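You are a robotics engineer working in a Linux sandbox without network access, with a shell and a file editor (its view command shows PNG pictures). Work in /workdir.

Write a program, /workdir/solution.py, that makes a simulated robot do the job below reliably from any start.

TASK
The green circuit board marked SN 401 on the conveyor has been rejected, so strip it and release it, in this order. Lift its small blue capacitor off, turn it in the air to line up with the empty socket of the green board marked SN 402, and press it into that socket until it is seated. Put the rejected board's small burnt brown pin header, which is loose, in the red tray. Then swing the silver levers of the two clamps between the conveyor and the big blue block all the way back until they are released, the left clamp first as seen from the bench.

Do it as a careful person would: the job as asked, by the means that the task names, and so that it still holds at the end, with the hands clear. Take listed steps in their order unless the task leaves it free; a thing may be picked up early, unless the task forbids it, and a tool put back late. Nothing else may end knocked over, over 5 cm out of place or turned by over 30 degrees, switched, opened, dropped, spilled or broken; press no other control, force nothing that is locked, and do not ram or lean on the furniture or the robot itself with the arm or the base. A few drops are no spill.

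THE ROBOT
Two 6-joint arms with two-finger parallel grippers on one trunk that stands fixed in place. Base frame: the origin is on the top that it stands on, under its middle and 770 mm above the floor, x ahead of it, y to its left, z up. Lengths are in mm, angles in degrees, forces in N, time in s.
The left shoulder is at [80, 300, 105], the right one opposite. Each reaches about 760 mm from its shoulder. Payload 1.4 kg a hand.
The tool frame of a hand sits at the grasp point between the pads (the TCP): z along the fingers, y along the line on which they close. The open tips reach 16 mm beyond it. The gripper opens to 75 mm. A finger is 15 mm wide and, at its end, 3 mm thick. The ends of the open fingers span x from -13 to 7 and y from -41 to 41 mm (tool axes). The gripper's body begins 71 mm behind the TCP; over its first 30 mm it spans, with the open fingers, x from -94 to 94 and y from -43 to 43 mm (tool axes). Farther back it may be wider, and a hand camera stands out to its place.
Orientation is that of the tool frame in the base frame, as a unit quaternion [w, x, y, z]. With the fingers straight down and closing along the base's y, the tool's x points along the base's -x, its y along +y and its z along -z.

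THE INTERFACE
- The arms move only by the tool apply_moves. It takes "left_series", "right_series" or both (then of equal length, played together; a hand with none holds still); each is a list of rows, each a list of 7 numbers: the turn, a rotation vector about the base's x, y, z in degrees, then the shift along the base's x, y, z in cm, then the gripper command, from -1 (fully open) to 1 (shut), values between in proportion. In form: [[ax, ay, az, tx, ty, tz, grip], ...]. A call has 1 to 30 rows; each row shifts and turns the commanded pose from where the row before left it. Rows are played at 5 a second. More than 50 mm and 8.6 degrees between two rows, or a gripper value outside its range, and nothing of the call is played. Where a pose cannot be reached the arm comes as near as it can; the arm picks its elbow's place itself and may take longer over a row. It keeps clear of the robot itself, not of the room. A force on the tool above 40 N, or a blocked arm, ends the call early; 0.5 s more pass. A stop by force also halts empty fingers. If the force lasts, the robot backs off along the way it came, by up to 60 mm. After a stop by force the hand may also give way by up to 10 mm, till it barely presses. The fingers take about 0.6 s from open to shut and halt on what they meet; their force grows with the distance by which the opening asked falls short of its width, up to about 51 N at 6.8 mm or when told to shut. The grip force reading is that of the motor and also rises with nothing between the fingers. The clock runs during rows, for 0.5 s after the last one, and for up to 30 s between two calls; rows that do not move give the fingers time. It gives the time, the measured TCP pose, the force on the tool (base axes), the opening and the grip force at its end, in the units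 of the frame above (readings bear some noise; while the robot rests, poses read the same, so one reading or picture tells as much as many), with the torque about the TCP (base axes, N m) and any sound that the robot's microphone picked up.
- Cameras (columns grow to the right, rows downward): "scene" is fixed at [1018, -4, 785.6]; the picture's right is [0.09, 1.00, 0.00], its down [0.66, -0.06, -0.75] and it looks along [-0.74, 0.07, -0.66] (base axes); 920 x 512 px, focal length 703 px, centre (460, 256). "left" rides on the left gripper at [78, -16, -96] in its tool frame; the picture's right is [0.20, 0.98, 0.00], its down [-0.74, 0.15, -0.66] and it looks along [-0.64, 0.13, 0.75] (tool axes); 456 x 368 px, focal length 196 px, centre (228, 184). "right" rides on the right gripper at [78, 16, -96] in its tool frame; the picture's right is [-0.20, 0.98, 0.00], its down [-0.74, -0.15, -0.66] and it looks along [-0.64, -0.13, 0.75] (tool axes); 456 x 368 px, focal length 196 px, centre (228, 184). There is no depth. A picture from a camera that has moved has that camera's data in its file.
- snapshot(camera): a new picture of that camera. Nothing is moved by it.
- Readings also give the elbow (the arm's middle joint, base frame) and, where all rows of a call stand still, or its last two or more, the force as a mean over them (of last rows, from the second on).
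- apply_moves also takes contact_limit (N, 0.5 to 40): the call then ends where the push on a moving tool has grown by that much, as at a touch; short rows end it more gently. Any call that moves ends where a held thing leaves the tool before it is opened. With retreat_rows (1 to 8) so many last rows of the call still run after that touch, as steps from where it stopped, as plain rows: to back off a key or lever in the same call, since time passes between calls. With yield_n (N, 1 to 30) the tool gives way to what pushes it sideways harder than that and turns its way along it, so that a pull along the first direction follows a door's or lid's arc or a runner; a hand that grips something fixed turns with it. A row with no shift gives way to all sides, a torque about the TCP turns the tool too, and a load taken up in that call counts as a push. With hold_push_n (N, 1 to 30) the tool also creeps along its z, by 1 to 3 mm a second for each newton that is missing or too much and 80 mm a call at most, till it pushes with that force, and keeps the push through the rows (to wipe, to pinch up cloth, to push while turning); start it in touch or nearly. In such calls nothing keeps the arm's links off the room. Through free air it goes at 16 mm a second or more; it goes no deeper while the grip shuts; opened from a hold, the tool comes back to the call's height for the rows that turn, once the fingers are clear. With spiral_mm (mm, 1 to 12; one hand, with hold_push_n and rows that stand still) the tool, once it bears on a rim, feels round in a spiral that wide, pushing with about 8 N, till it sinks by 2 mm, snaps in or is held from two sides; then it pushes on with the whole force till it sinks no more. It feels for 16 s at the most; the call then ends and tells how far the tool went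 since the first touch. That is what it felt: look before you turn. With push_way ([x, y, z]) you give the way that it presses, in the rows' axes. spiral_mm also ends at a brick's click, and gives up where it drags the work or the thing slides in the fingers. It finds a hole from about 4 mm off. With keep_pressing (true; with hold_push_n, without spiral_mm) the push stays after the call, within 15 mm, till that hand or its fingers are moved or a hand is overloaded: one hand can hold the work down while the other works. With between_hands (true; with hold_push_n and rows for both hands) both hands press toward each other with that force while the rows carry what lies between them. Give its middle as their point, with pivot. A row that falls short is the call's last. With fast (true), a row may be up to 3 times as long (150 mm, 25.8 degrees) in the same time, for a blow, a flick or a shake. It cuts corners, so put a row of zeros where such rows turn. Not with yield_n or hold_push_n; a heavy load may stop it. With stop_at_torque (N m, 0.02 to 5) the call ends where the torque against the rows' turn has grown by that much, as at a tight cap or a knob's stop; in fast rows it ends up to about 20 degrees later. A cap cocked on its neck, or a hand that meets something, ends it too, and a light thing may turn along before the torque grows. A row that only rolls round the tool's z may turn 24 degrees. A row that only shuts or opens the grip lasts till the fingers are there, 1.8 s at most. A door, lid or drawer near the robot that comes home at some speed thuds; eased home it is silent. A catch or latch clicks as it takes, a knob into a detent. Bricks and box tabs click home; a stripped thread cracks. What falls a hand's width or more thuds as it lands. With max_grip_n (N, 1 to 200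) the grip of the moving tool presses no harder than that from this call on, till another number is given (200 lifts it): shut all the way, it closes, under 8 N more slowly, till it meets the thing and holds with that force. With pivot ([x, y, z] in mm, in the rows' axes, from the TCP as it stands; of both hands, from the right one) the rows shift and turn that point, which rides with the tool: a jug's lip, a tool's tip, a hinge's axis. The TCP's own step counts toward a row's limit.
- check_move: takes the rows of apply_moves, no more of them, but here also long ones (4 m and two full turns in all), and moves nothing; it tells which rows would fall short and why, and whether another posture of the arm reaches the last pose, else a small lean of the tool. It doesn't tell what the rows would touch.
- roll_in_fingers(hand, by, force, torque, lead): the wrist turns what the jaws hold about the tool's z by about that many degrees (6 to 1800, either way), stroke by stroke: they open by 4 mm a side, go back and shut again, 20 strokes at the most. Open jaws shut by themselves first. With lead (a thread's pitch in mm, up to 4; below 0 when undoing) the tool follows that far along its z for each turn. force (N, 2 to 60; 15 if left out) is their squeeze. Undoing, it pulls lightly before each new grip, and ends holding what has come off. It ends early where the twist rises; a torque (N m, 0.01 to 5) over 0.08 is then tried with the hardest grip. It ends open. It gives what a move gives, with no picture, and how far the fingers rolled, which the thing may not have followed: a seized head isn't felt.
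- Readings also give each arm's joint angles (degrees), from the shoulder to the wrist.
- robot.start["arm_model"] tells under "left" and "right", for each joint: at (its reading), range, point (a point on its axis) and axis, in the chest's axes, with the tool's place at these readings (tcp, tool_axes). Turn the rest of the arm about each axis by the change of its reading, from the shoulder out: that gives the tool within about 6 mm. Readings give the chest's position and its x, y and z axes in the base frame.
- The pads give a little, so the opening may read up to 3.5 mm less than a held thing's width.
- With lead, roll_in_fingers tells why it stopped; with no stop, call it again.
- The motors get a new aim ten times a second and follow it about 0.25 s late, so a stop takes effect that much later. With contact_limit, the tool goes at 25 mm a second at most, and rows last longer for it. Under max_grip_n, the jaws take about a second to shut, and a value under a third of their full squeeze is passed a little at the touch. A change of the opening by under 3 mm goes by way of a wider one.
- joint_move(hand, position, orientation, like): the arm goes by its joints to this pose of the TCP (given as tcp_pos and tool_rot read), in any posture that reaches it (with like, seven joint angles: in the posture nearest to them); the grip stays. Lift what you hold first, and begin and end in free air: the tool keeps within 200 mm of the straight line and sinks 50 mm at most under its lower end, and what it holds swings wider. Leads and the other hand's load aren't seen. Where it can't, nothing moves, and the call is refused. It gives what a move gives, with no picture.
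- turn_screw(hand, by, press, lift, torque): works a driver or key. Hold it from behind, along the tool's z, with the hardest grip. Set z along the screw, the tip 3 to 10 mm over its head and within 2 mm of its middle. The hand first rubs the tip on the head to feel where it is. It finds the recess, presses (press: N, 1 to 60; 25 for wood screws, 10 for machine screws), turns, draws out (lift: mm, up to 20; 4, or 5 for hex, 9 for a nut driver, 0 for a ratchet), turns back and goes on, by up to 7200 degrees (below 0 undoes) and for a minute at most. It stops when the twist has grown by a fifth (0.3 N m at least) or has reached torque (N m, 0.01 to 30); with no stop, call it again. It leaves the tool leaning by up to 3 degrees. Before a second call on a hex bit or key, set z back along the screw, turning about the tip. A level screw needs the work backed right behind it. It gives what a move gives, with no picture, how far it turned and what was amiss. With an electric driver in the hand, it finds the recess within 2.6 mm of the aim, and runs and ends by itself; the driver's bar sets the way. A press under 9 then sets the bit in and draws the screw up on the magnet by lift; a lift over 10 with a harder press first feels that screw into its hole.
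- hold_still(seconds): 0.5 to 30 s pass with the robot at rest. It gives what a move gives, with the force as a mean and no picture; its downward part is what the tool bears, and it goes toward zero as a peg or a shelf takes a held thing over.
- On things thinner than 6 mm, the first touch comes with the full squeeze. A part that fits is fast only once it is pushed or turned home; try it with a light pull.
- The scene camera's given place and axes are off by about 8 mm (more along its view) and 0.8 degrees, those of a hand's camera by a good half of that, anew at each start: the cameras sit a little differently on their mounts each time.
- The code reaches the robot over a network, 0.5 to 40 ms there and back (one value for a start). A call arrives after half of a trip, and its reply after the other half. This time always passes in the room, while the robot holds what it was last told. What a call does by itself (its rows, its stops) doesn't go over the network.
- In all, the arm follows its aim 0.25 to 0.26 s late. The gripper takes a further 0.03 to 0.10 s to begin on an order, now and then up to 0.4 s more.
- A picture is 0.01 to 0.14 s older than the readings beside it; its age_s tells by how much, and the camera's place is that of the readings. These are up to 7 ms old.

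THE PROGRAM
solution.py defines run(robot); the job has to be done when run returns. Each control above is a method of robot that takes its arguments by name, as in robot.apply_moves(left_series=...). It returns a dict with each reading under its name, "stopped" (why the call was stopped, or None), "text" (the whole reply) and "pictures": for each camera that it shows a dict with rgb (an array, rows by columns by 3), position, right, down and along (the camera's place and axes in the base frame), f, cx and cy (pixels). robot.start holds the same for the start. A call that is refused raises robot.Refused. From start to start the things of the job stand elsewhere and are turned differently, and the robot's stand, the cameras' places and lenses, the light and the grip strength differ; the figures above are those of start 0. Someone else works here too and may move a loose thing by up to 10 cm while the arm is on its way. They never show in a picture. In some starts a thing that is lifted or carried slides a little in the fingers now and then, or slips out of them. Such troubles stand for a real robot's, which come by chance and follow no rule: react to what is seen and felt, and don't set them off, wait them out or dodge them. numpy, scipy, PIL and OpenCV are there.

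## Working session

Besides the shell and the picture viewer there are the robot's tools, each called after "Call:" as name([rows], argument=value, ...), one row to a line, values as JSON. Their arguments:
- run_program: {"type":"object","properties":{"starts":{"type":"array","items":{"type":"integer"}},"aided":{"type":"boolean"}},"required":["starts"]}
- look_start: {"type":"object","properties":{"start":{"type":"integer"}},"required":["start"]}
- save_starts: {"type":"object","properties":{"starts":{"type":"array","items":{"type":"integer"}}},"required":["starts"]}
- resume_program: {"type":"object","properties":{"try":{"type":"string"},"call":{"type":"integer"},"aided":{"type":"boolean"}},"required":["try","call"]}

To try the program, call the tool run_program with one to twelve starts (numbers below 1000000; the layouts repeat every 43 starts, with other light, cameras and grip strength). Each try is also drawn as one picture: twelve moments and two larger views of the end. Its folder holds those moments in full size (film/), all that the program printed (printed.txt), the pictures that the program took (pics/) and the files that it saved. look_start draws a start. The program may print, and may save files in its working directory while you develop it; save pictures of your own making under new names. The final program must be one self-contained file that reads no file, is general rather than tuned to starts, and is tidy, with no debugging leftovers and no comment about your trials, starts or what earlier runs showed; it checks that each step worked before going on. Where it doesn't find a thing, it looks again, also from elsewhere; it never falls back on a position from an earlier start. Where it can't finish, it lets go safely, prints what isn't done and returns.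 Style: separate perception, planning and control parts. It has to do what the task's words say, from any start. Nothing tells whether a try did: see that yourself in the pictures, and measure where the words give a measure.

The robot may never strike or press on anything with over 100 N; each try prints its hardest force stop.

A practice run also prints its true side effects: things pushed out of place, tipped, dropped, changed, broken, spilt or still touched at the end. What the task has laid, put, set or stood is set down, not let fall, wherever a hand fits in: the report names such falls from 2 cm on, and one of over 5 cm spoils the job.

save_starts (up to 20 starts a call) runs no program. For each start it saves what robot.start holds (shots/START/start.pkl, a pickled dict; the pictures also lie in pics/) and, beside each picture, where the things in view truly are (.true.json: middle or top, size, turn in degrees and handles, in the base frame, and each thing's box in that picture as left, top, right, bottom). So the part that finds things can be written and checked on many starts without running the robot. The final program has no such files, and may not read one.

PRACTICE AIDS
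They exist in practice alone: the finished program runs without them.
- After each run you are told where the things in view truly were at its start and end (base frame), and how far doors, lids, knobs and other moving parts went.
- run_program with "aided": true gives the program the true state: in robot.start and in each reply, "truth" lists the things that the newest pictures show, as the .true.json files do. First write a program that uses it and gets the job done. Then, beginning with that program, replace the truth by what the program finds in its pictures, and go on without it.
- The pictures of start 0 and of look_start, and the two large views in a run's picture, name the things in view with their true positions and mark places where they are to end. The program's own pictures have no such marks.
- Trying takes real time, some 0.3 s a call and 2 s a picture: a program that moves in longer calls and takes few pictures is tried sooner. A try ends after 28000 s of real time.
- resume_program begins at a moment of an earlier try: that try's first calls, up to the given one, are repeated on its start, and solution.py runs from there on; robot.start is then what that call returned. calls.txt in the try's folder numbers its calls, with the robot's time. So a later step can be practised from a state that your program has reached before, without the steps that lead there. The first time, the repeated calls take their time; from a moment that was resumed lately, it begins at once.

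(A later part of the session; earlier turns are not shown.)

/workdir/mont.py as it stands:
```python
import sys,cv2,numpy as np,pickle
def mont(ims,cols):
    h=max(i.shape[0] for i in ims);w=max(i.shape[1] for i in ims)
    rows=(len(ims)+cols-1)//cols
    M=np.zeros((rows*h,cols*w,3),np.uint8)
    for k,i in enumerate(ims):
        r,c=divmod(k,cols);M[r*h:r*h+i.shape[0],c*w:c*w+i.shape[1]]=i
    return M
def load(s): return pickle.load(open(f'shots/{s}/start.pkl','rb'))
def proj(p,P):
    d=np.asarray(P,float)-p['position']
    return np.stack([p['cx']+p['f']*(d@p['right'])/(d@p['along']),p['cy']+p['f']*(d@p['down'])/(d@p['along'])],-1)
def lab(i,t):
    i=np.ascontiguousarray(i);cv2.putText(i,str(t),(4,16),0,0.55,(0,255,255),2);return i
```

View /workdir/v/m.png

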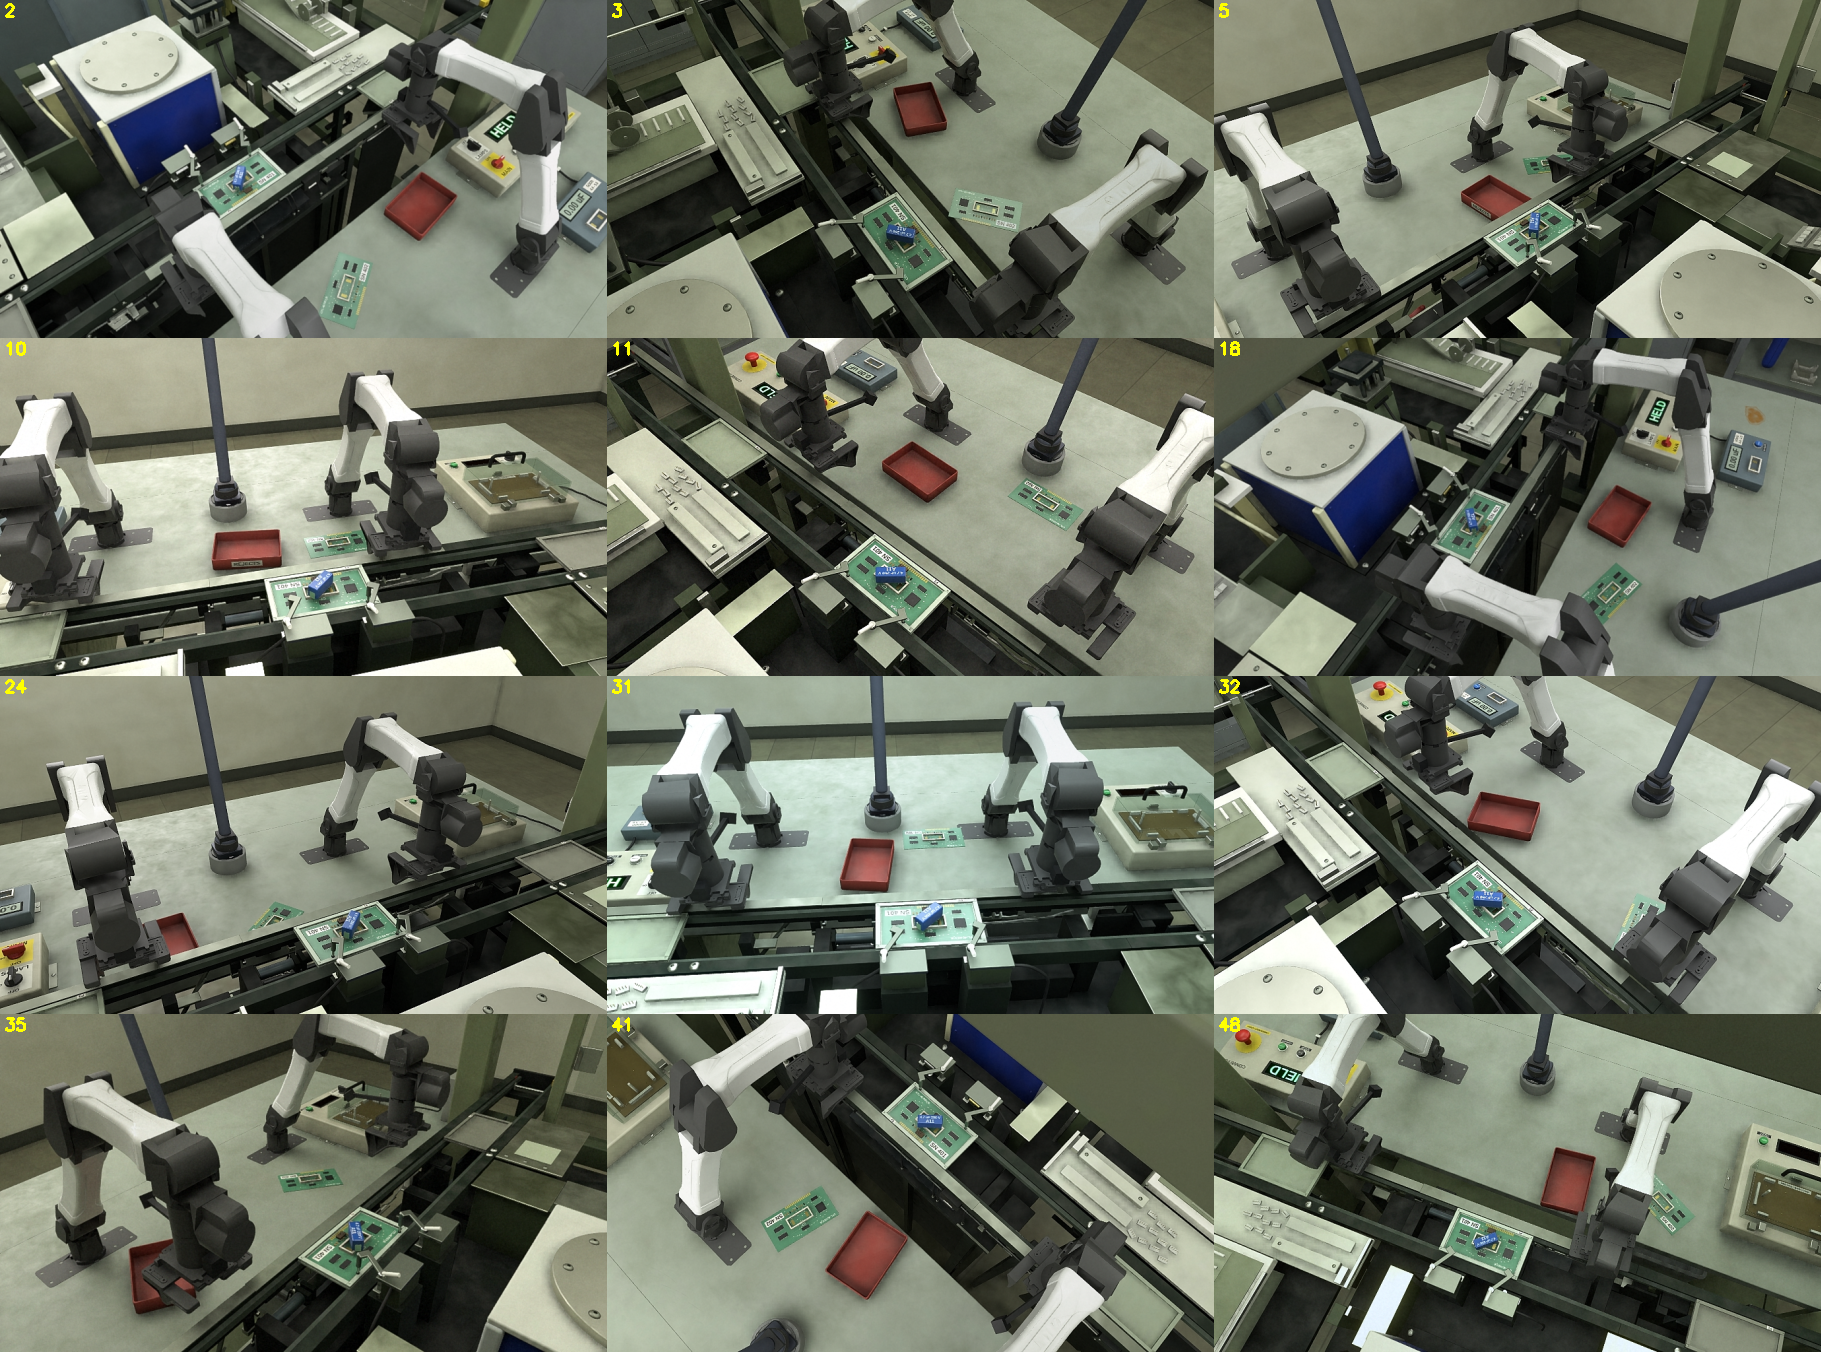

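View /workdir/v/c.png

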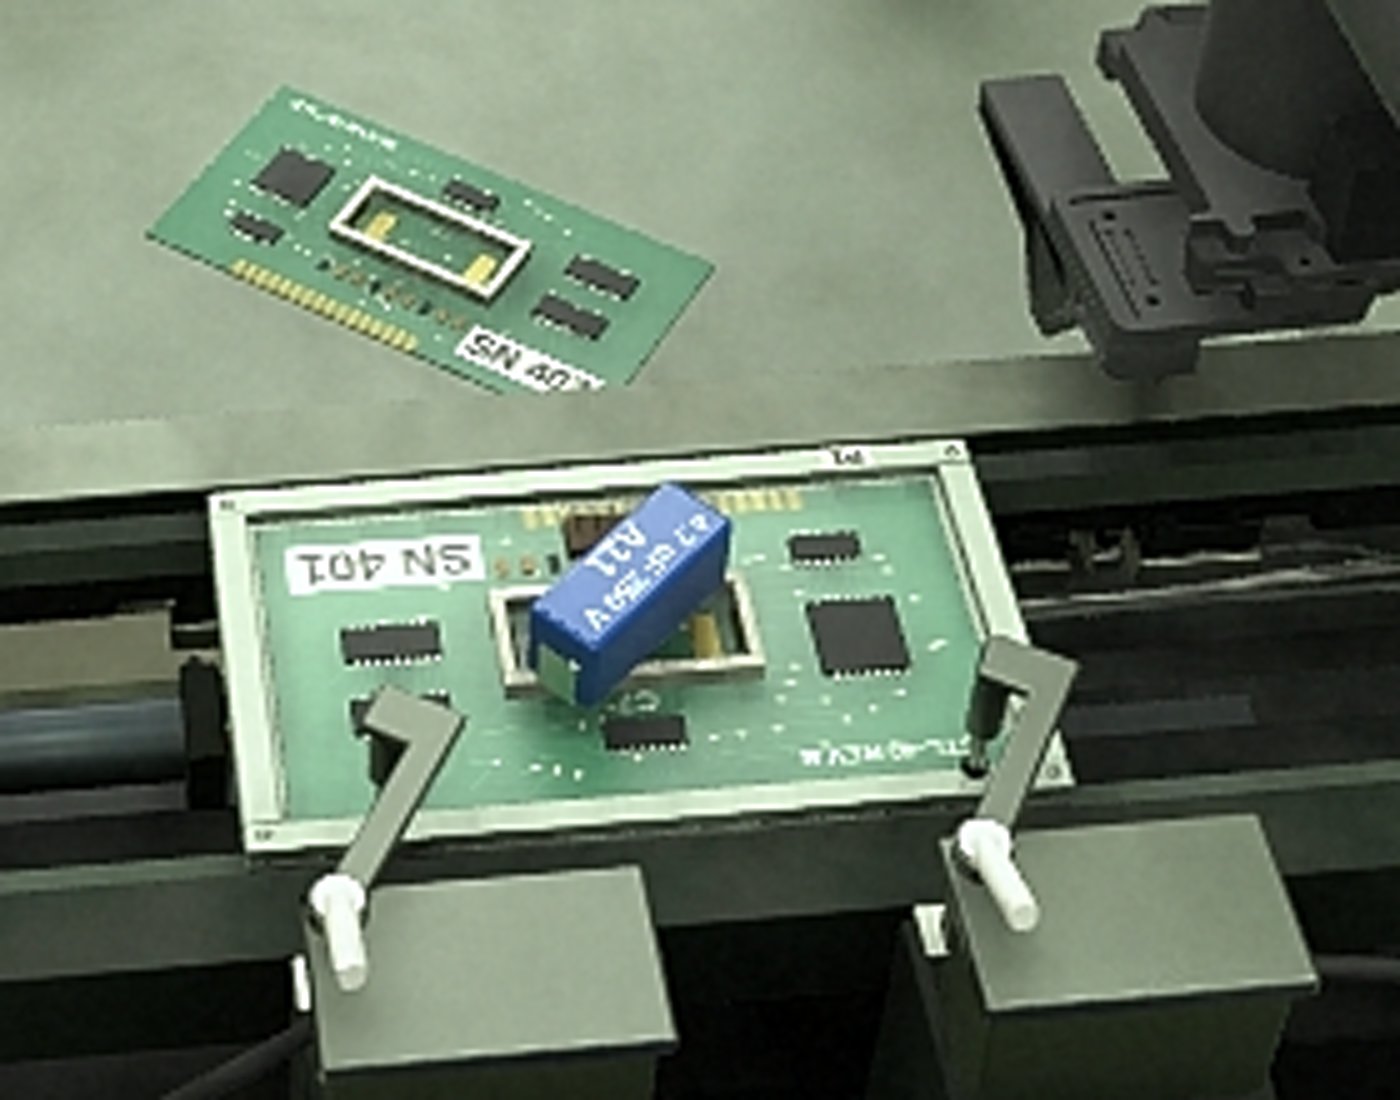

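```bash
cd /workdir; python3 - <<'E'
from mont import *
import json
ims=[]
names={}
for s in range(60):
    for c in ['scene','left','right']:
        for t in json.load(open(f'shots/{s}/pics/000_{c}.true.json'))['things']:
            names.setdefault(t['name'],t)
for k,v in names.items(): print(v)
for s in [2,18,1,35,41,28]:
    st=load(s);p=st['pictures']['scene']
    T=json.load(open(f'shots/{s}/pics/000_scene.true.json'))['things']
    c=[t for t in T if t['name']=='blue capacitor'][0]['centre']
    u,v=proj(p,np.array(c)+[50,0,10]).astype(int)
    im=cv2.copyMakeBorder(p['rgb'][...,::-1],200,200,200,200,0)
    ims.append(lab(cv2.resize(im[v+200-100:v+200+100,u+200-110:u+200+110],None,fx=3,fy=3,interpolation=cv2.INTER_CUBIC),s))
cv2.imwrite('v/m.png',mont(ims,3))
E
```

```text
{'name': 'blue capacitor', 'centre': [524.0, 124.0, 174.0], 'size': [50.0, 19.0, 22.0], 'yaw': -48.0, 'tilt': 0, 'foot_top_z': [163.0, 185.0], 'box': [505, 336, 547, 382]}
{'name': 'board SN 402 socket', 'top': [242.0, 121.0, 2.0], 'size': [52.0, 21.0], 'yaw': 53.0}
{'name': 'burnt pin header', 'centre': [495.0, 124.0, 162.0], 'size': [18.0, 10.0, 11.0], 'yaw': -90.0, 'tilt': 0, 'foot_top_z': [157.0, 168.0], 'box': [512, 341, 527, 352]}
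{'name': 'reject tray', 'centre': [192.0, -149.0, 16.0], 'size': [160.0, 110.0, 32.0], 'yaw': -32.0, 'tilt': 0, 'foot_top_z': [0.0, 32.0], 'box': [250, 227, 367, 323]}
{'name': 'left swing clamp', 'centre': [594.0, 187.0, 199.0], 'handles': [[634.0, 176.0, 212.0]], 'moves': 'turns', 'axis': [0.0, 0.0, 1.0], 'pivot': [617.0, 176.0, 198.0], 'now': 58.0, 'shut_open': [0.0, 58.0], 'box': [590, 367, 616, 426]}
{'name': 'right swing clamp', 'centre': [594.0, 59.0, 198.0], 'handles': [[634.0, 48.0, 210.0]], 'moves': 'turns', 'axis': [0.0, 0.0, 1.0], 'pivot': [617.0, 49.0, 196.0], 'now': 58.0, 'shut_open': [0.0, 58.0], 'box': [461, 377, 493, 438]}
{'name': 'board carrier', 'centre': [524.0, -376.0, 156.0], 'size': [178.0, 100.0, 9.0], 'yaw': -90.0, 'tilt': 0, 'foot_top_z': [151.0, 160.0], 'box': [0, 360, 157, 451]}
{'name': 'left clamp piston', 'centre': [568.0, 192.0, 169.0], 'moves': 'slides', 'axis': [0.0, 0.0, -1.0], 'now': 1.6, 'shut_open': [0.0, 4.0], 'box': [592, 387, 598, 396]}
{'name': 'circuit board', 'centre': [524.0, 124.0, 159.0], 'size': [158.0, 82.0, 8.0], 'yaw': -90.0, 'tilt': 0, 'foot_top_z': [155.0, 163.0], 'box': [451, 336, 602, 404]}
{'name': 'small pin header', 'centre': [625.0, -308.0, 165.0], 'size': [18.0, 10.0, 11.0], 'yaw': -115.0, 'tilt': 0, 'foot_top_z': [160.0, 171.0], 'box': [86, 474, 109, 490]}
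{'name': 'lamp switch', 'centre': [330.0, -445.0, 65.0], 'handles': [[330.0, -445.0, 70.0]], 'moves': 'turns', 'axis': [0.0, 0.0, -1.0], 'pivot': [330.0, -445.0, 55.0], 'now': 0.0, 'shut_open': [0.0, 90.0], 'box': [707, 209, 730, 230]}
{'name': 'main switch', 'centre': [255.0, -445.0, 65.0], 'handles': [[255.0, -445.0, 70.0]], 'moves': 'turns', 'axis': [0.0, 0.0, -1.0], 'pivot': [255.0, -445.0, 55.0], 'now': 90.0, 'shut_open': [0.0, 90.0], 'box': [744, 235, 765, 256]}
{'name': 'reverse button', 'centre': [245.0, -520.0, 60.0], 'handles': [[245.0, -520.0, 64.0]], 'moves': 'slides', 'axis': [0.0, 0.0, -1.0], 'now': -0.0, 'shut_open': [0.0, 3.0], 'box': [776, 227, 783, 235]}
{'name': 'right clamp piston', 'centre': [568.0, 15.0, 169.0], 'moves': 'slides', 'axis': [0.0, 0.0, -1.0], 'now': 1.6, 'shut_open': [0.0, 4.0], 'box': [472, 382, 477, 391]}
{'name': 'left socket contact', 'centre': [348.0, 204.0, 4.0], 'moves': 'slides', 'axis': [0.67, -0.75, 0.0], 'now': -0.0, 'shut_open': [0.0, 2.0]}
{'name': 'tester lid', 'centre': [200.0, 660.0, 94.0], 'handles': [[150.0, 660.0, 138.0]], 'moves': 'turns', 'axis': [0.0, 1.0, 0.0], 'pivot': [287.0, 660.0, 70.0], 'now': -0.0, 'shut_open': [0.0, 100.0], 'box': [701, 24, 813, 126]}
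{'name': 'stop button', 'centre': [195.0, -580.0, 60.0], 'handles': [[195.0, -580.0, 64.0]], 'moves': 'slides', 'axis': [0.0, 0.0, -1.0], 'now': -0.0, 'shut_open': [0.0, 3.0], 'box': [0, 305, 6, 317]}
{'name': 'test button', 'centre': [48.0, 565.0, 65.0], 'handles': [[48.0, 565.0, 69.0]], 'moves': 'slides', 'axis': [0.0, 0.0, -1.0], 'now': -0.0, 'shut_open': [0.0, 3.0], 'box': [563, 44, 574, 53]}
```

View /workdir/v/m.png

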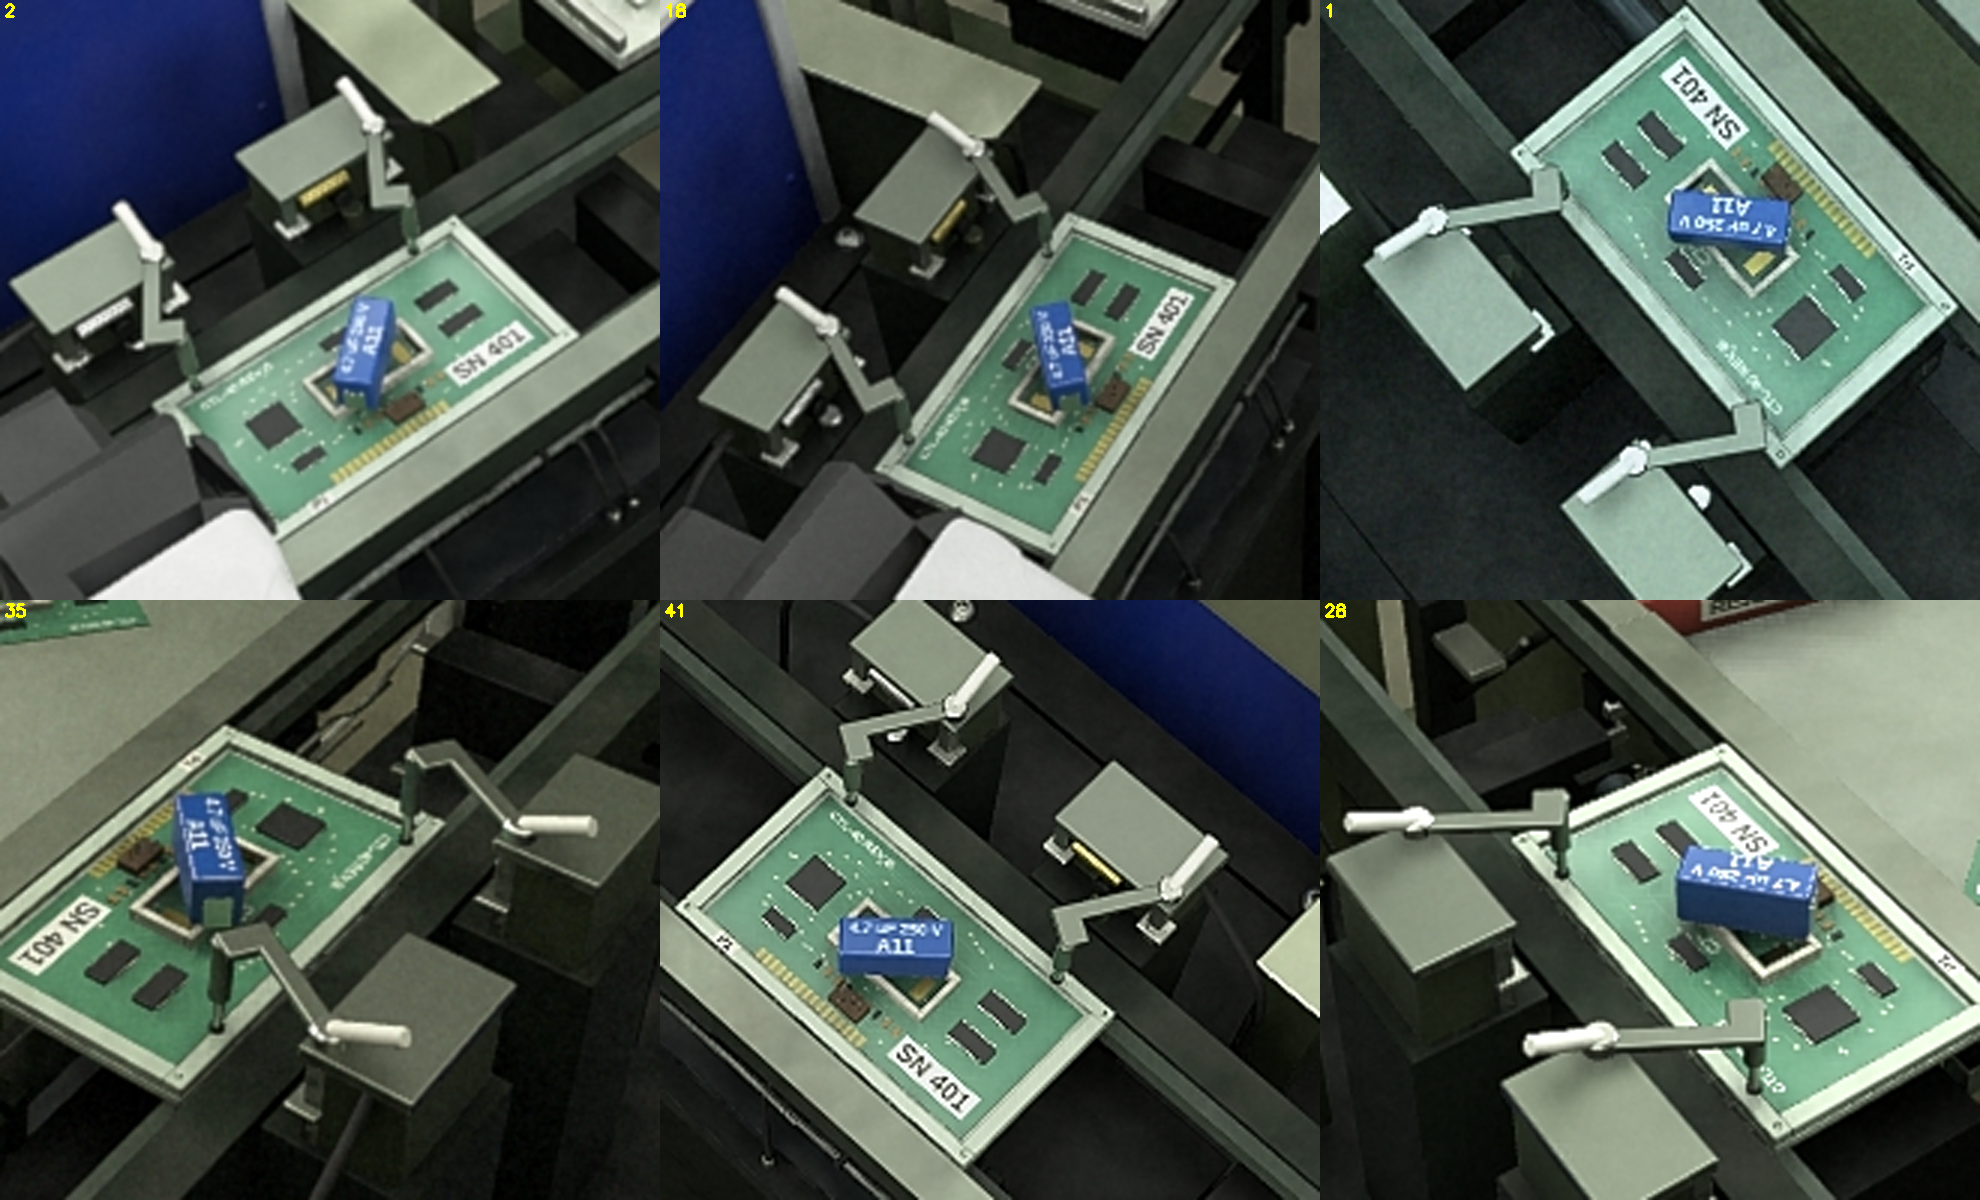

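```bash
cd /workdir; cat > kin.py <<'E'
import numpy as np,pickle
from scipy.spatial.transform import Rotation as Rot
from scipy.optimize import least_squares
st=pickle.load(open('shots/0/start.pkl','rb'))
class Arm:
    def __init__(s,m,chest):
        idx=[0,1,3,4,5,6]
        s.at=np.array(m['at'])[idx];s.rng=np.array(m['range'])[idx]
        s.pt=np.array(m['point'])[idx]+chest;s.ax=np.array(m['axis'])[idx]
        s.ax/=np.linalg.norm(s.ax,axis=1)[:,None]
        s.tcp=np.array(m['tcp'])+chest;s.R=Rot.from_matrix(np.array(m['tool_axes']).T).as_matrix()
    def fk(s,q,full=False):
        R=np.eye(3);t=np.zeros(3);P=[];A=[]
        Rs=Rot.from_rotvec(s.ax*np.radians(q-s.at)[:,None]).as_matrix()
        for i in range(6):
            P.append(R@s.pt[i]+t);A.append(R@s.ax[i])
            t=t+R@(s.pt[i]-Rs[i]@s.pt[i]);R=R@Rs[i]
        if full: return R@s.tcp+t,R@s.R,np.array(P),np.array(A)
        return R@s.tcp+t,R@s.R
    def ik(s,p,R,q0=None,it=60):
        q=s.at.copy() if q0 is None else q0.copy()
        for k in range(it):
            pp,RR,P,A=s.fk(q,True)
            e=np.r_[p-pp,200*Rot.from_matrix(R@RR.T).as_rotvec()]
            if np.linalg.norm(e)<0.05:break
            J=np.r_[np.cross(A,pp-P).T,200*A.T]
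            d=np.linalg.solve(J.T@J+25*np.eye(6),J.T@e)
            d*=min(1,0.4/np.abs(d).max())
            q=np.clip(q+np.degrees(d),s.rng[:,0],s.rng[:,1])
        return q,np.linalg.norm(e)
arms={h:Arm(st['arm_model'][h],np.array(st['chest position'])) for h in ['left','right']}
def tool(yaw,tilt,roll=0):
    R0=np.diag([-1.,1,-1])
    return Rot.from_euler('z',yaw,degrees=True).as_matrix()@Rot.from_euler('y',-tilt,degrees=True).as_matrix()@R0@Rot.from_euler('z',roll,degrees=True).as_matrix()
E
python3 - <<'E'
from kin import *
np.set_printoptions(precision=0,suppress=True)
def mint(h,p,yaw):
    for t in range(0,91,2):
        q,e=arms[h].ik(np.array(p,float),tool(yaw,t))
        if e<0.5: return t,q
    return None
for c in [(524,124),(524,74),(524,24),(574,124),(574,74),(574,24),(574,-76)]:
    print(c,'cap L',mint('left',[*c,180],-48),'cap R',mint('right',[*c,180],42),'R2',mint('right',[*c,180],-48))
    p=[c[0]-29,c[1],172]
    print('   hdr L0',mint('left',p,0),'L-90',mint('left',p,-90),'R0',mint('right',p,0),'R90',mint('right',p,90))
    for dy in [52,-75]:
        p=[c[0]+93+20,c[1]+dy,215]
        print('   clamp',p,'L',mint('left',p,np.degrees(np.arctan2(p[1]-300,p[0]-60))),'R',mint('right',p,np.degrees(np.arctan2(p[1]+300,p[0]-60))))
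E
```

```text
(524, 124) cap L (28, array([ 19.,  48.,  24.,  83.,  77., -26.])) cap R (52, array([42., 56., 21., 51., 90.,  0.])) R2 None
   hdr L0 (22, array([23., 42., 35., 82., 98., 22.])) L-90 (44, array([ 12.,  42.,  41.,  86.,  47., -74.])) R0 (60, array([ 54.,  56.,  26.,  52., 134.,  34.])) R90 (60, array([ 35.,  62.,  14.,  59.,  45., -36.]))
   clamp [637, 176, 215] L (50, array([12., 46., 31., 53., 90.,  0.])) R (88, array([40., 69., 20.,  3., 90., -0.]))
   clamp [637, 49, 215] L (58, array([24., 48., 33., 41., 90.,  0.])) R (66, array([31., 60., 17., 37., 90., -0.]))
(524, 74) cap L (32, array([ 24.,  47.,  28.,  76.,  77., -21.])) cap R (46, array([38., 51., 27., 56., 87., -3.])) R2 None
   hdr L0 (26, array([ 29.,  46.,  28.,  82., 102.,  27.])) L-90 (42, array([ 19.,  47.,  32.,  86.,  51., -65.])) R0 (50, array([ 48.,  51.,  30.,  61., 125.,  36.])) R90 (54, array([ 31.,  60.,  14.,  71.,  46., -44.]))
   clamp [637, 126, 215] L (52, array([17., 48., 28., 52., 90.,  0.])) R (78, array([36., 61., 26., 15., 90., -0.]))
   clamp [637, -1, 215] L (62, array([28., 52., 29., 37., 90.,  0.])) R (62, array([27., 51., 31., 36., 90., -0.]))
(524, 24) cap L (36, array([ 29.,  49.,  26.,  71.,  79., -16.])) cap R (40, array([34., 51., 24., 65., 85., -6.])) R2 None
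   hdr L0 (32, array([ 36.,  50.,  23.,  80., 108.,  31.])) L-90 (44, array([ 24.,  53.,  20.,  85.,  51., -58.])) R0 (40, array([ 42.,  50.,  26.,  72., 115.,  34.])) R90 (50, array([ 27.,  51.,  28.,  73.,  47., -51.]))
   clamp [637, 76, 215] L (56, array([21., 47., 33., 44., 90.,  0.])) R (70, array([33., 58., 24., 28., 90., -0.]))
   clamp [637, -51, 215] L (68, array([31., 53., 32., 27., 90.,  0.])) R (56, array([23., 57., 14., 53., 90., -0.]))
(574, 124) cap L (40, array([ 15.,  46.,  32.,  67.,  69., -27.])) cap R (60, array([39., 61., 17., 41., 87., -2.])) R2 None
   hdr L0 (30, array([ 22.,  50.,  24.,  78., 101.,  19.])) L-90 (68, array([  5.,  56.,  26.,  87.,  22., -78.])) R0 (68, array([ 51.,  58.,  31.,  34., 136.,  25.])) R90 (74, array([ 30.,  60.,  29.,  31.,  33., -26.]))
   clamp [687, 176, 215] L (60, array([11., 49., 32., 39., 90.,  0.])) R None
   clamp [687, 49, 215] L (68, array([22., 53., 32., 27., 90.,  0.])) R (78, array([29., 61., 26., 15., 90., -0.]))
(574, 74) cap L (42, array([ 20.,  49.,  28.,  64.,  72., -22.])) cap R (54, array([35., 55., 25., 46., 84., -4.])) R2 None
   hdr L0 (36, array([ 28.,  47.,  32.,  69., 106.,  23.])) L-90 (62, array([ 12.,  57.,  20.,  81.,  30., -66.])) R0 (56, array([ 45.,  61.,  14.,  58., 126.,  29.])) R90 (68, array([ 26.,  60.,  23.,  50.,  34., -38.]))
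   clamp [687, 126, 215] L (62, array([16., 51., 30., 37., 90.,  0.])) R None
   clamp [687, -1, 215] L (72, array([26., 58., 26., 24., 90.,  0.])) R (72, array([25., 57., 28., 23., 90., -0.]))
(574, 24) cap L (46, array([ 25.,  49.,  31.,  57.,  74., -17.])) cap R (48, array([30., 57., 16., 59., 81., -8.])) R2 None
   hdr L0 (42, array([ 34.,  48.,  31.,  64., 112.,  27.])) L-90 (62, array([ 17.,  58.,  19.,  73.,  32., -57.])) R0 (48, array([ 40.,  54.,  24.,  62., 118.,  29.])) R90 (64, array([ 22.,  60.,  19.,  64.,  33., -48.]))
   clamp [687, 76, 215] L (64, array([20., 60., 14., 42., 90.,  0.])) R (82, array([31., 64., 23., 11., 90., -0.]))
   clamp [687, -51, 215] L (78, array([29., 62., 23., 17., 90., -0.])) R (66, array([22., 61., 14., 39., 90., -0.]))
(574, -76) cap L (56, array([34., 52., 32., 41., 78., -8.])) cap R (40, array([ 21.,  52.,  22.,  68.,  77., -17.])) R2 (88, array([ 41.,  57.,  38.,  51., 178.,  55.]))
   hdr L0 (58, array([ 46.,  54.,  29.,  48., 127.,  28.])) L-90 (68, array([ 26.,  61.,  21.,  50.,  34., -37.])) R0 (34, array([ 28.,  55.,  14.,  80., 105.,  23.])) R90 (62, array([ 11.,  57.,  20.,  82.,  30., -67.]))
   clamp [687, -24, 215] L (74, array([27., 62., 19., 25., 90., -0.])) R (70, array([24., 55., 30., 25., 90., -0.]))
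   clamp [687, -151, 215] L None R (60, array([13., 53., 25., 42., 90., -0.]))
```

```bash
cd /workdir; cat > solution.py <<'E'
import numpy as np,pickle,os,sys
from scipy.spatial.transform import Rotation as Rot
def tool(yaw,tilt,roll=0):
    R0=np.diag([-1.,1,-1])
    return Rot.from_euler('z',yaw,degrees=True).as_matrix()@Rot.from_euler('y',-tilt,degrees=True).as_matrix()@R0@Rot.from_euler('z',roll,degrees=True).as_matrix()
def quat(R):
    x,y,z,w=Rot.from_matrix(R).as_quat();return [float(w),float(x),float(y),float(z)]
def run(robot):
    print(os.getcwd(),os.listdir('.'),__file__,os.path.exists('/workdir/kin.py'),dir(robot))
    log=[]
    def show(tag,r,h='left'):
        log.append((tag,r))
        print(tag,r['time'],r[h+'_tcp_pos'],r[h+'_tool_rot'],r[h+'_ft_force'],r[h+'_joint angles'],r[h+'_gripper_width'],r['stopped'],list(r.get('pictures',{})))
    r=robot.apply_moves(left_series=[[0,0,0,0,0,4,-1]]*3,right_series=[[0,0,0,0,0,4,-1]]*3);show('up',r);print(r['text'],r.keys())
    for i in range(2):
        r=robot.apply_moves(left_series=[[0,0,0,0,0,0,-1]]);show('still',r)
    for i in range(3):
        r=robot.apply_moves(left_series=[[0,0,0,0.1,0,0,-1]]);show('1mm',r)
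    r=robot.check_move(left_series=[[0,0,0,30,0,0,-1]]);print(r)
    r=robot.joint_move(hand='left',position=[330,100,200],orientation=quat(tool(-30,45)));show('jm',r);print(r['text'])
    r=robot.joint_move(hand='right',position=[330,-130,230],orientation=quat(tool(80,45)));show('jm',r,'right')
    r=robot.snapshot(camera='right');show('snap',r,'right');print(r['text'])
    r=robot.snapshot(camera='scene')
    r=robot.snapshot(camera='left')
    r=robot.joint_move(hand='left',position=[330,100,200],orientation=quat(tool(0,45)));show('jm',r)
    r=robot.snapshot(camera='right');show('snap',r,'right')
    r=robot.snapshot(camera='scene')
    r=robot.joint_move(hand='left',position=[330,70,200],orientation=quat(tool(-90,45)));show('jm',r)
    r=robot.snapshot(camera='right');show('snap',r,'right')
    r=robot.snapshot(camera='scene')
    r=robot.snapshot(camera='left')
    pickle.dump(log,open('log.pkl','wb'))
E
```

```text
(no output)
```

Call:
run_program(starts=[0])

```text
start 0: the program crashed; ended at 7 s after 10 calls; force stops 0; side effects: none; picture: runs/005_start0/film.png
truly, at the start (base frame, mm): blue capacitor middle [524.0, 124.0, 174.0], turned -48.0 degrees; board SN 402 socket top [242.0, 121.0, 2.0], turned 53.0 degrees; burnt pin header middle [495.0, 124.0, 162.0], turned -90.0 degrees; reject tray middle [192.0, -149.0, 16.0], turned -32.0 degrees; left swing clamp middle [594.0, 187.0, 199.0], turned to 58.0 degrees (shut 0.0, open 58.0); right swing clamp middle [594.0, 59.0, 198.0], turned to 58.0 degrees (shut 0.0, open 58.0); board carrier middle [524.0, -376.0, 156.0], turned -90.0 degrees; left clamp piston middle [568.0, 192.0, 169.0], slid to 1.6 (shut 0.0, open 4.0); board carrier middle [524.0, 124.0, 156.0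], turned -90.0 degrees; circuit board middle [524.0, 124.0, 159.0], turned -90.0 degrees; small pin header middle [625.0, -308.0, 165.0], turned -115.0 degrees; small pin header middle [628.0, -332.0, 165.0], turned -68.0 degrees; small pin header middle [631.0, -356.0, 165.0], turned -71.0 degrees; small pin header middle [625.0, -380.0, 165.0], turned -74.0 degrees; small pin header middle [654.0, -312.0, 165.0], turned -77.0 degrees; small pin header middle [651.0, -360.0, 165.0], turned -83.0 degrees
truly, at the end (base frame, mm): blue capacitor middle [524.0, 124.0, 174.0], turned -48.0 degrees; board SN 402 socket top [242.0, 121.0, 2.0], turned 53.0 degrees; burnt pin header middle [495.0, 124.0, 162.0], turned -90.0 degrees; reject tray middle [192.0, -149.0, 16.0], turned -32.0 degrees; left swing clamp middle [594.0, 187.0, 199.0], turned to 58.0 degrees (shut 0.0, open 58.0); right swing clamp middle [594.0, 59.0, 198.0], turned to 58.0 degrees (shut 0.0, open 58.0); circuit board middle [524.0, 124.0, 159.0], turned -90.0 degrees; board carrier middle [524.0, 124.0, 156.0], turned -90.0 degrees; circuit board middle [242.0, 121.0, 4.0], turned 53.0 degrees; left clamp piston middle [568.0, 192.0, 169.0], slid to 1.6 (shut 0.0, open 4.0); board carrier middle [524.0, -376.0, 156.0], turned -90.0 degrees; small pin header middle [625.0, -308.0, 165.0], turned -115.0 degrees; lamp switch middle [280.0, -445.0, 65.0], turned to 0.0 degrees (shut 0.0, open 90.0); small pin header middle [628.0, -332.0, 165.0], turned -68.0 degrees; main switch middle [205.0, -445.0, 65.0], turned to 90.0 degrees (shut 0.0, open 90.0); small pin header middle [654.0, -312.0, 165.0], turned -77.0 degrees
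truly, parts that move: left swing clamp turns from 0 (shut) to 58 (open) degrees: 58 at the start, 58 to 58 on the way, 58 at the end; right swing clamp turns from 0 (shut) to 58 (open) degrees: 58 at the start, 58 to 58 on the way, 58 at the end; left clamp piston slides from 0 (shut) to 4 (open) mm: 1.6 at the start, 1.6 to 1.6 on the way, 1.6 at the end; lamp switch turns from 0 (shut) to 90 (open) degrees: 0 at the start, 0 to 0 on the way, 0 at the end; main switch turns from 0 (shut) to 90 (open) degrees: 90 at the start, 90 to 90 on the way, 90 at the end
0.001, 1.0, -0.003] [-2.3, 0.6, -1.5] [0.3, 25.4, 0.0, 66.8, 87.7, 89.6, 0.5] 75.0 None []
1mm 2.9 [397.5, 296.5, 154.2] [0.002, -0.001, 1.0, -0.003] [-4.0, -0.2, -2.2] [0.4, 25.5, 0.0, 66.6, 87.7, 89.6, 0.5] 75.0 None []
1mm 3.6 [398.6, 296.5, 153.6] [0.002, -0.002, 1.0, -0.003] [-0.4, -0.1, -0.8] [0.3, 25.8, 0.0, 66.2, 87.8, 89.6, 0.5] 75.0 None []
1mm 4.3 [398.5, 297.0, 153.2] [0.002, -0.002, 1.0, -0.003] [3.0, 0.0, 2.1] [0.2, 25.8, 0.0, 66.4, 87.7, 89.6, 0.4] 75.0 None []
{'stopped': None, 'text': 'left hand would fall short: row 1 (row 1: joint 4 at its end (1 is at the shoulder); short by 298.0 mm and 0.0 degrees; no clear posture reaches the last pose from here)', 'left hand would fall short': 'row 1 (row 1: joint 4 at its end (1 is at the shoulder); short by 298.0 mm and 0.0 degrees; no clear posture reaches the last pose from here)', 'pictures': {}}
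jm 5.5 [330.1, 99.1, 198.4] [0.367, 0.244, 0.892, -0.1] [-0.4, 0.0, -1.4] [38.7, -15.2, 0.0, 109.7, 41.1, 95.7, 5.8] 75.0 None []
time: 5.5
left_tcp_pos: [330.1, 99.1, 198.4]
left_tool_rot: [0.367, 0.244, 0.892, -0.1]
left_ft_force: [-0.4, 0.0, -1.4]
left_torque: [-0.02, 0.02, -0.05]
left_gripper_width: 75.0
left_gripper_force: 0.0
left_joint angles: [38.7, -15.2, 0.0, 109.7, 41.1, 95.7, 5.8]
left_elbow: [22.1, 331.0, 360.1]
right_tcp_pos: [398.5, -297.2, 154.4]
right_tool_rot: [0.003, 0.002, 1.0, 0.003]
right_ft_force: [-1.3, -0.3, -0.7]
right_torque: [-0.02, -0.01, 0.01]
right_gripper_width: 75.0
right_gripper_force: 0.1
right_joint angles: [0.3, 25.5, 0.0, 66.4, 87.6, 89.7, 0.4]
right_elbow: [193.9, -298.9, 343.0]
chest position: [0.0, 0.1, 104.9]
chest axes: [[1.0, 0.0001, 0.0], [-0.0001, 1.0, 0.0], [0.0, 0.0, 1.0]]
jm 6.6 [331.0, -130.3, 229.1] [0.29, -0.593, 0.71, 0.246] [0.3, -0.3, -0.2] [18.4, -4.6, 0.0, 90.6, 69.0, 51.7, -52.6] 75.0 None []
Traceback (most recent call last):
  File "solution.py", line 22, in run
    r=robot.snapshot(camera='right');show('snap',r,'right');print(r['text'])
                                     ~~~~^^^^^^^^^^^^^^^^^^
  File "solution.py", line 13, in show
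    print(tag,r['time'],r[h+'_tcp_pos'],r[h+'_tool_rot'],r[h+'_ft_force'],r[h+'_joint angles'],r[h+'_gripper_width'],r['stopped'],list(r.get('pictures',{})))
              ~^^^^^^^^
KeyError: 'time'
```

```bash
cd /workdir; ls -R runs/005_start0 | head -50; head -c 3500 runs/005_start0/printed.txt; cat runs/005_start0/calls.txt
```

```text
runs/005_start0:
calls.txt
film
film.png
pics
printed.txt
solution.py

runs/005_start0/film:
00_0s.png
01_0s.png
02_0s.png
03_6s.png
04_6s.png
05_6s.png
06_6s.png
07_6s.png
08_6s.png
09_7s.png
10_7s.png
11_7s.png

runs/005_start0/pics:
000_left.json
000_left.png
000_right.json
000_right.png
000_scene.json
000_scene.png
011_right.json
011_right.png
/workdir/runs/005_start0 ['.link', 'solution.py', 'printed.txt', 'pics'] solution.py True ['Refused', '__class__', '__delattr__', '__dict__', '__dir__', '__doc__', '__eq__', '__firstlineno__', '__format__', '__ge__', '__getattr__', '__getattribute__', '__getstate__', '__gt__', '__hash__', '__init__', '__init_subclass__', '__le__', '__lt__', '__module__', '__ne__', '__new__', '__reduce__', '__reduce_ex__', '__repr__', '__setattr__', '__sizeof__', '__static_attributes__', '__str__', '__subclasshook__', '__weakref__', '_answer', '_n', 'start']
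up 0.8 [397.0, 296.6, 153.9] [0.001, -0.001, 1.0, -0.003] [-4.4, 0.3, -1.2] [0.3, 25.4, 0.0, 66.8, 87.7, 89.6, 0.5] 75.0 None []
time: 0.8
left_tcp_pos: [397.0, 296.6, 153.9]
left_tool_rot: [0.001, -0.001, 1.0, -0.003]
left_ft_force: [-4.4, 0.3, -1.2]
left_torque: [0.0, -0.03, 0.0]
left_gripper_width: 75.0
left_gripper_force: 0.2
left_joint angles: [0.3, 25.4, 0.0, 66.8, 87.7, 89.6, 0.5]
left_elbow: [193.0, 298.9, 344.1]
left hand out of reach, approached as far as the arm can: row 1 (row 1: joint 4 at its end (1 is at the shoulder); short by 19.0 mm and 0.0 degrees)
right_tcp_pos: [398.4, -297.3, 154.3]
right_tool_rot: [0.003, 0.002, 1.0, 0.003]
right_ft_force: [-1.3, 1.2, -1.3]
right_torque: [0.0, -0.04, 0.02]
right_gripper_width: 75.0
right_gripper_force: 0.1
right_joint angles: [0.3, 25.5, 0.0, 66.5, 87.6, 89.7, 0.4]
right_elbow: [193.9, -298.9, 343.0]
right hand out of reach, approached as far as the arm can: row 1 (row 1: joint 4 at its end (1 is at the shoulder); short by 16.0 mm and 0.0 degrees)
left joints allow a turn about the tool's z of: [120.0, -120.0]
right joints allow a turn about the tool's z of: [120.0, -120.0]
chest position: [0.0, 0.1, 104.9]
chest axes: [[1.0, 0.0, 0.0], [0.0, 1.0, 0.0], [0.0, 0.0, 1.0]] dict_keys(['stopped', 'text', 'time', 'left_tcp_pos', 'left_tool_rot', 'left_ft_force', 'left_torque', 'left_gripper_width', 'left_gripper_force', 'left_joint angles', 'left_elbow', 'left hand out of reach, approached as far as the arm can', 'right_tcp_pos', 'right_tool_rot', 'right_ft_force', 'right_torque', 'right_gripper_width', 'right_gripper_force', 'right_joint angles', 'right_elbow', 'right hand out of reach, approached as far as the arm can', "left joints allow a turn about the tool's z of", "right joints allow a turn about the tool's z of",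 'chest position', 'chest axes', 'pictures'])
still 1.5 [397.0, 296.6, 153.9] [0.001, -0.001, 1.0, -0.003] [-3.5, 0.5, -1.5] [0.3, 25.4, 0.0, 66.8, 87.7, 89.6, 0.5] 75.0 None []
still 2.2 [397.0, 296.6, 153.9] [0.001, -0.001, 1.0, -0.003] [-2.3, 0.6, -1.5] [0.3, 25.4, 0.0, 66.8, 87.7, 89.6, 0.5] 75.0 None []
1mm 2.9 [397.5, 296.5, 154.2] [0.002, -0.001, 1.0, -0.003] [-4.0, -0.2, -2.2] [0.4, 25.5, 0.0, 66.6, 87.7, 89.6, 0.5] 75.0 None []
1mm 3.6 [398.6, 296.5, 153.6] [0.002, -0.002, 1.0, -0.003] [-0.4, -0.1, -0.8] [0.3, 25.8, 0.0, 66.2, 87.8, 89.6, 0.5] 75.0 None []
1mm 4.3 [398.5, 297.0, 153.2] [0.002, -0.002, 1.0, -0.003] [3.0, 0.0, 2.1] [0.2, 25.8, 0.0, 66.4, 87.7, 89.6, 0.4] 75.0 None []
{'stopped': None, 'text': 'left hand would fall short: row 1 (row 1: joint 4 at its end (1 is at the shoulder); short by 298.0 mm and 0.0 degrees; no clear posture reaches the last pose from here)', 'left hand would fall short': 'row 1 (row 1: joint 4 at its end (1 is at the shoulder); short by 298.0 mm and 0.0 degrees; no clear posture reaches the last pose from here)', 'pictures': {}}
jm 5.5 [330.1, 99.1, 198.4] [0.367, 0.244, 0.892, -0.1] [-0.4,1 0.8 s apply_moves
2 1.5 s apply_moves
3 2.2 s apply_moves
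4 2.9 s apply_moves
5 3.6 s apply_moves
6 4.3 s apply_moves
7 4.3 s check_move
8 5.5 s joint_move
9 6.6 s joint_move
10 6.6 s snapshot
```

```bash
cd /workdir; cat > solution.py <<'E'
import numpy as np,pickle,os,sys
sys.path.insert(0,'/workdir')
from scipy.spatial.transform import Rotation as Rot
def tool(yaw,tilt,roll=0):
    R0=np.diag([-1.,1,-1])
    return Rot.from_euler('z',yaw,degrees=True).as_matrix()@Rot.from_euler('y',-tilt,degrees=True).as_matrix()@R0@Rot.from_euler('z',roll,degrees=True).as_matrix()
def quat(R):
    x,y,z,w=Rot.from_matrix(R).as_quat();return [float(w),float(x),float(y),float(z)]
def run(robot):
    log=[]
    def jm(h,p,*o):
        try: r=robot.joint_move(hand=h,position=p,orientation=quat(tool(*o)))
        except robot.Refused as e: print('refused',e);return
        log.append(('jm',r));print(h,p,o,r['time'],r[h+'_tcp_pos'],r[h+'_joint angles'],r['stopped'])
    def snap(c):
        r=robot.snapshot(camera=c);log.append((c,r))
    jm('left',[330,120,200],0,45)
    jm('right',[300,-80,260],80,30)
    snap('right');snap('scene')
    jm('left',[330,120,200],0,0)
    snap('right');snap('scene')
    jm('left',[330,90,200],-90,45)
    snap('right');snap('scene');snap('left')
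    jm('right',[330,-280,260],0,30)
    jm('left',[490,160,250],-48,40)
    snap('left');snap('scene')
    jm('left',[505,145,215],-48,32)
    snap('left');snap('scene')
    jm('left',[490,160,270],-48,40)
    jm('left',[330,200,200],-48,20)
    jm('left',[250,130,70],-37,0)
    snap('left')
    jm('left',[250,130,40],53,0)
    snap('left')
    jm('left',[245,125,45],53,35)
    snap('left');snap('scene')
    pickle.dump(log,open('log.pkl','wb'))
E
```

```text
(no output)
```

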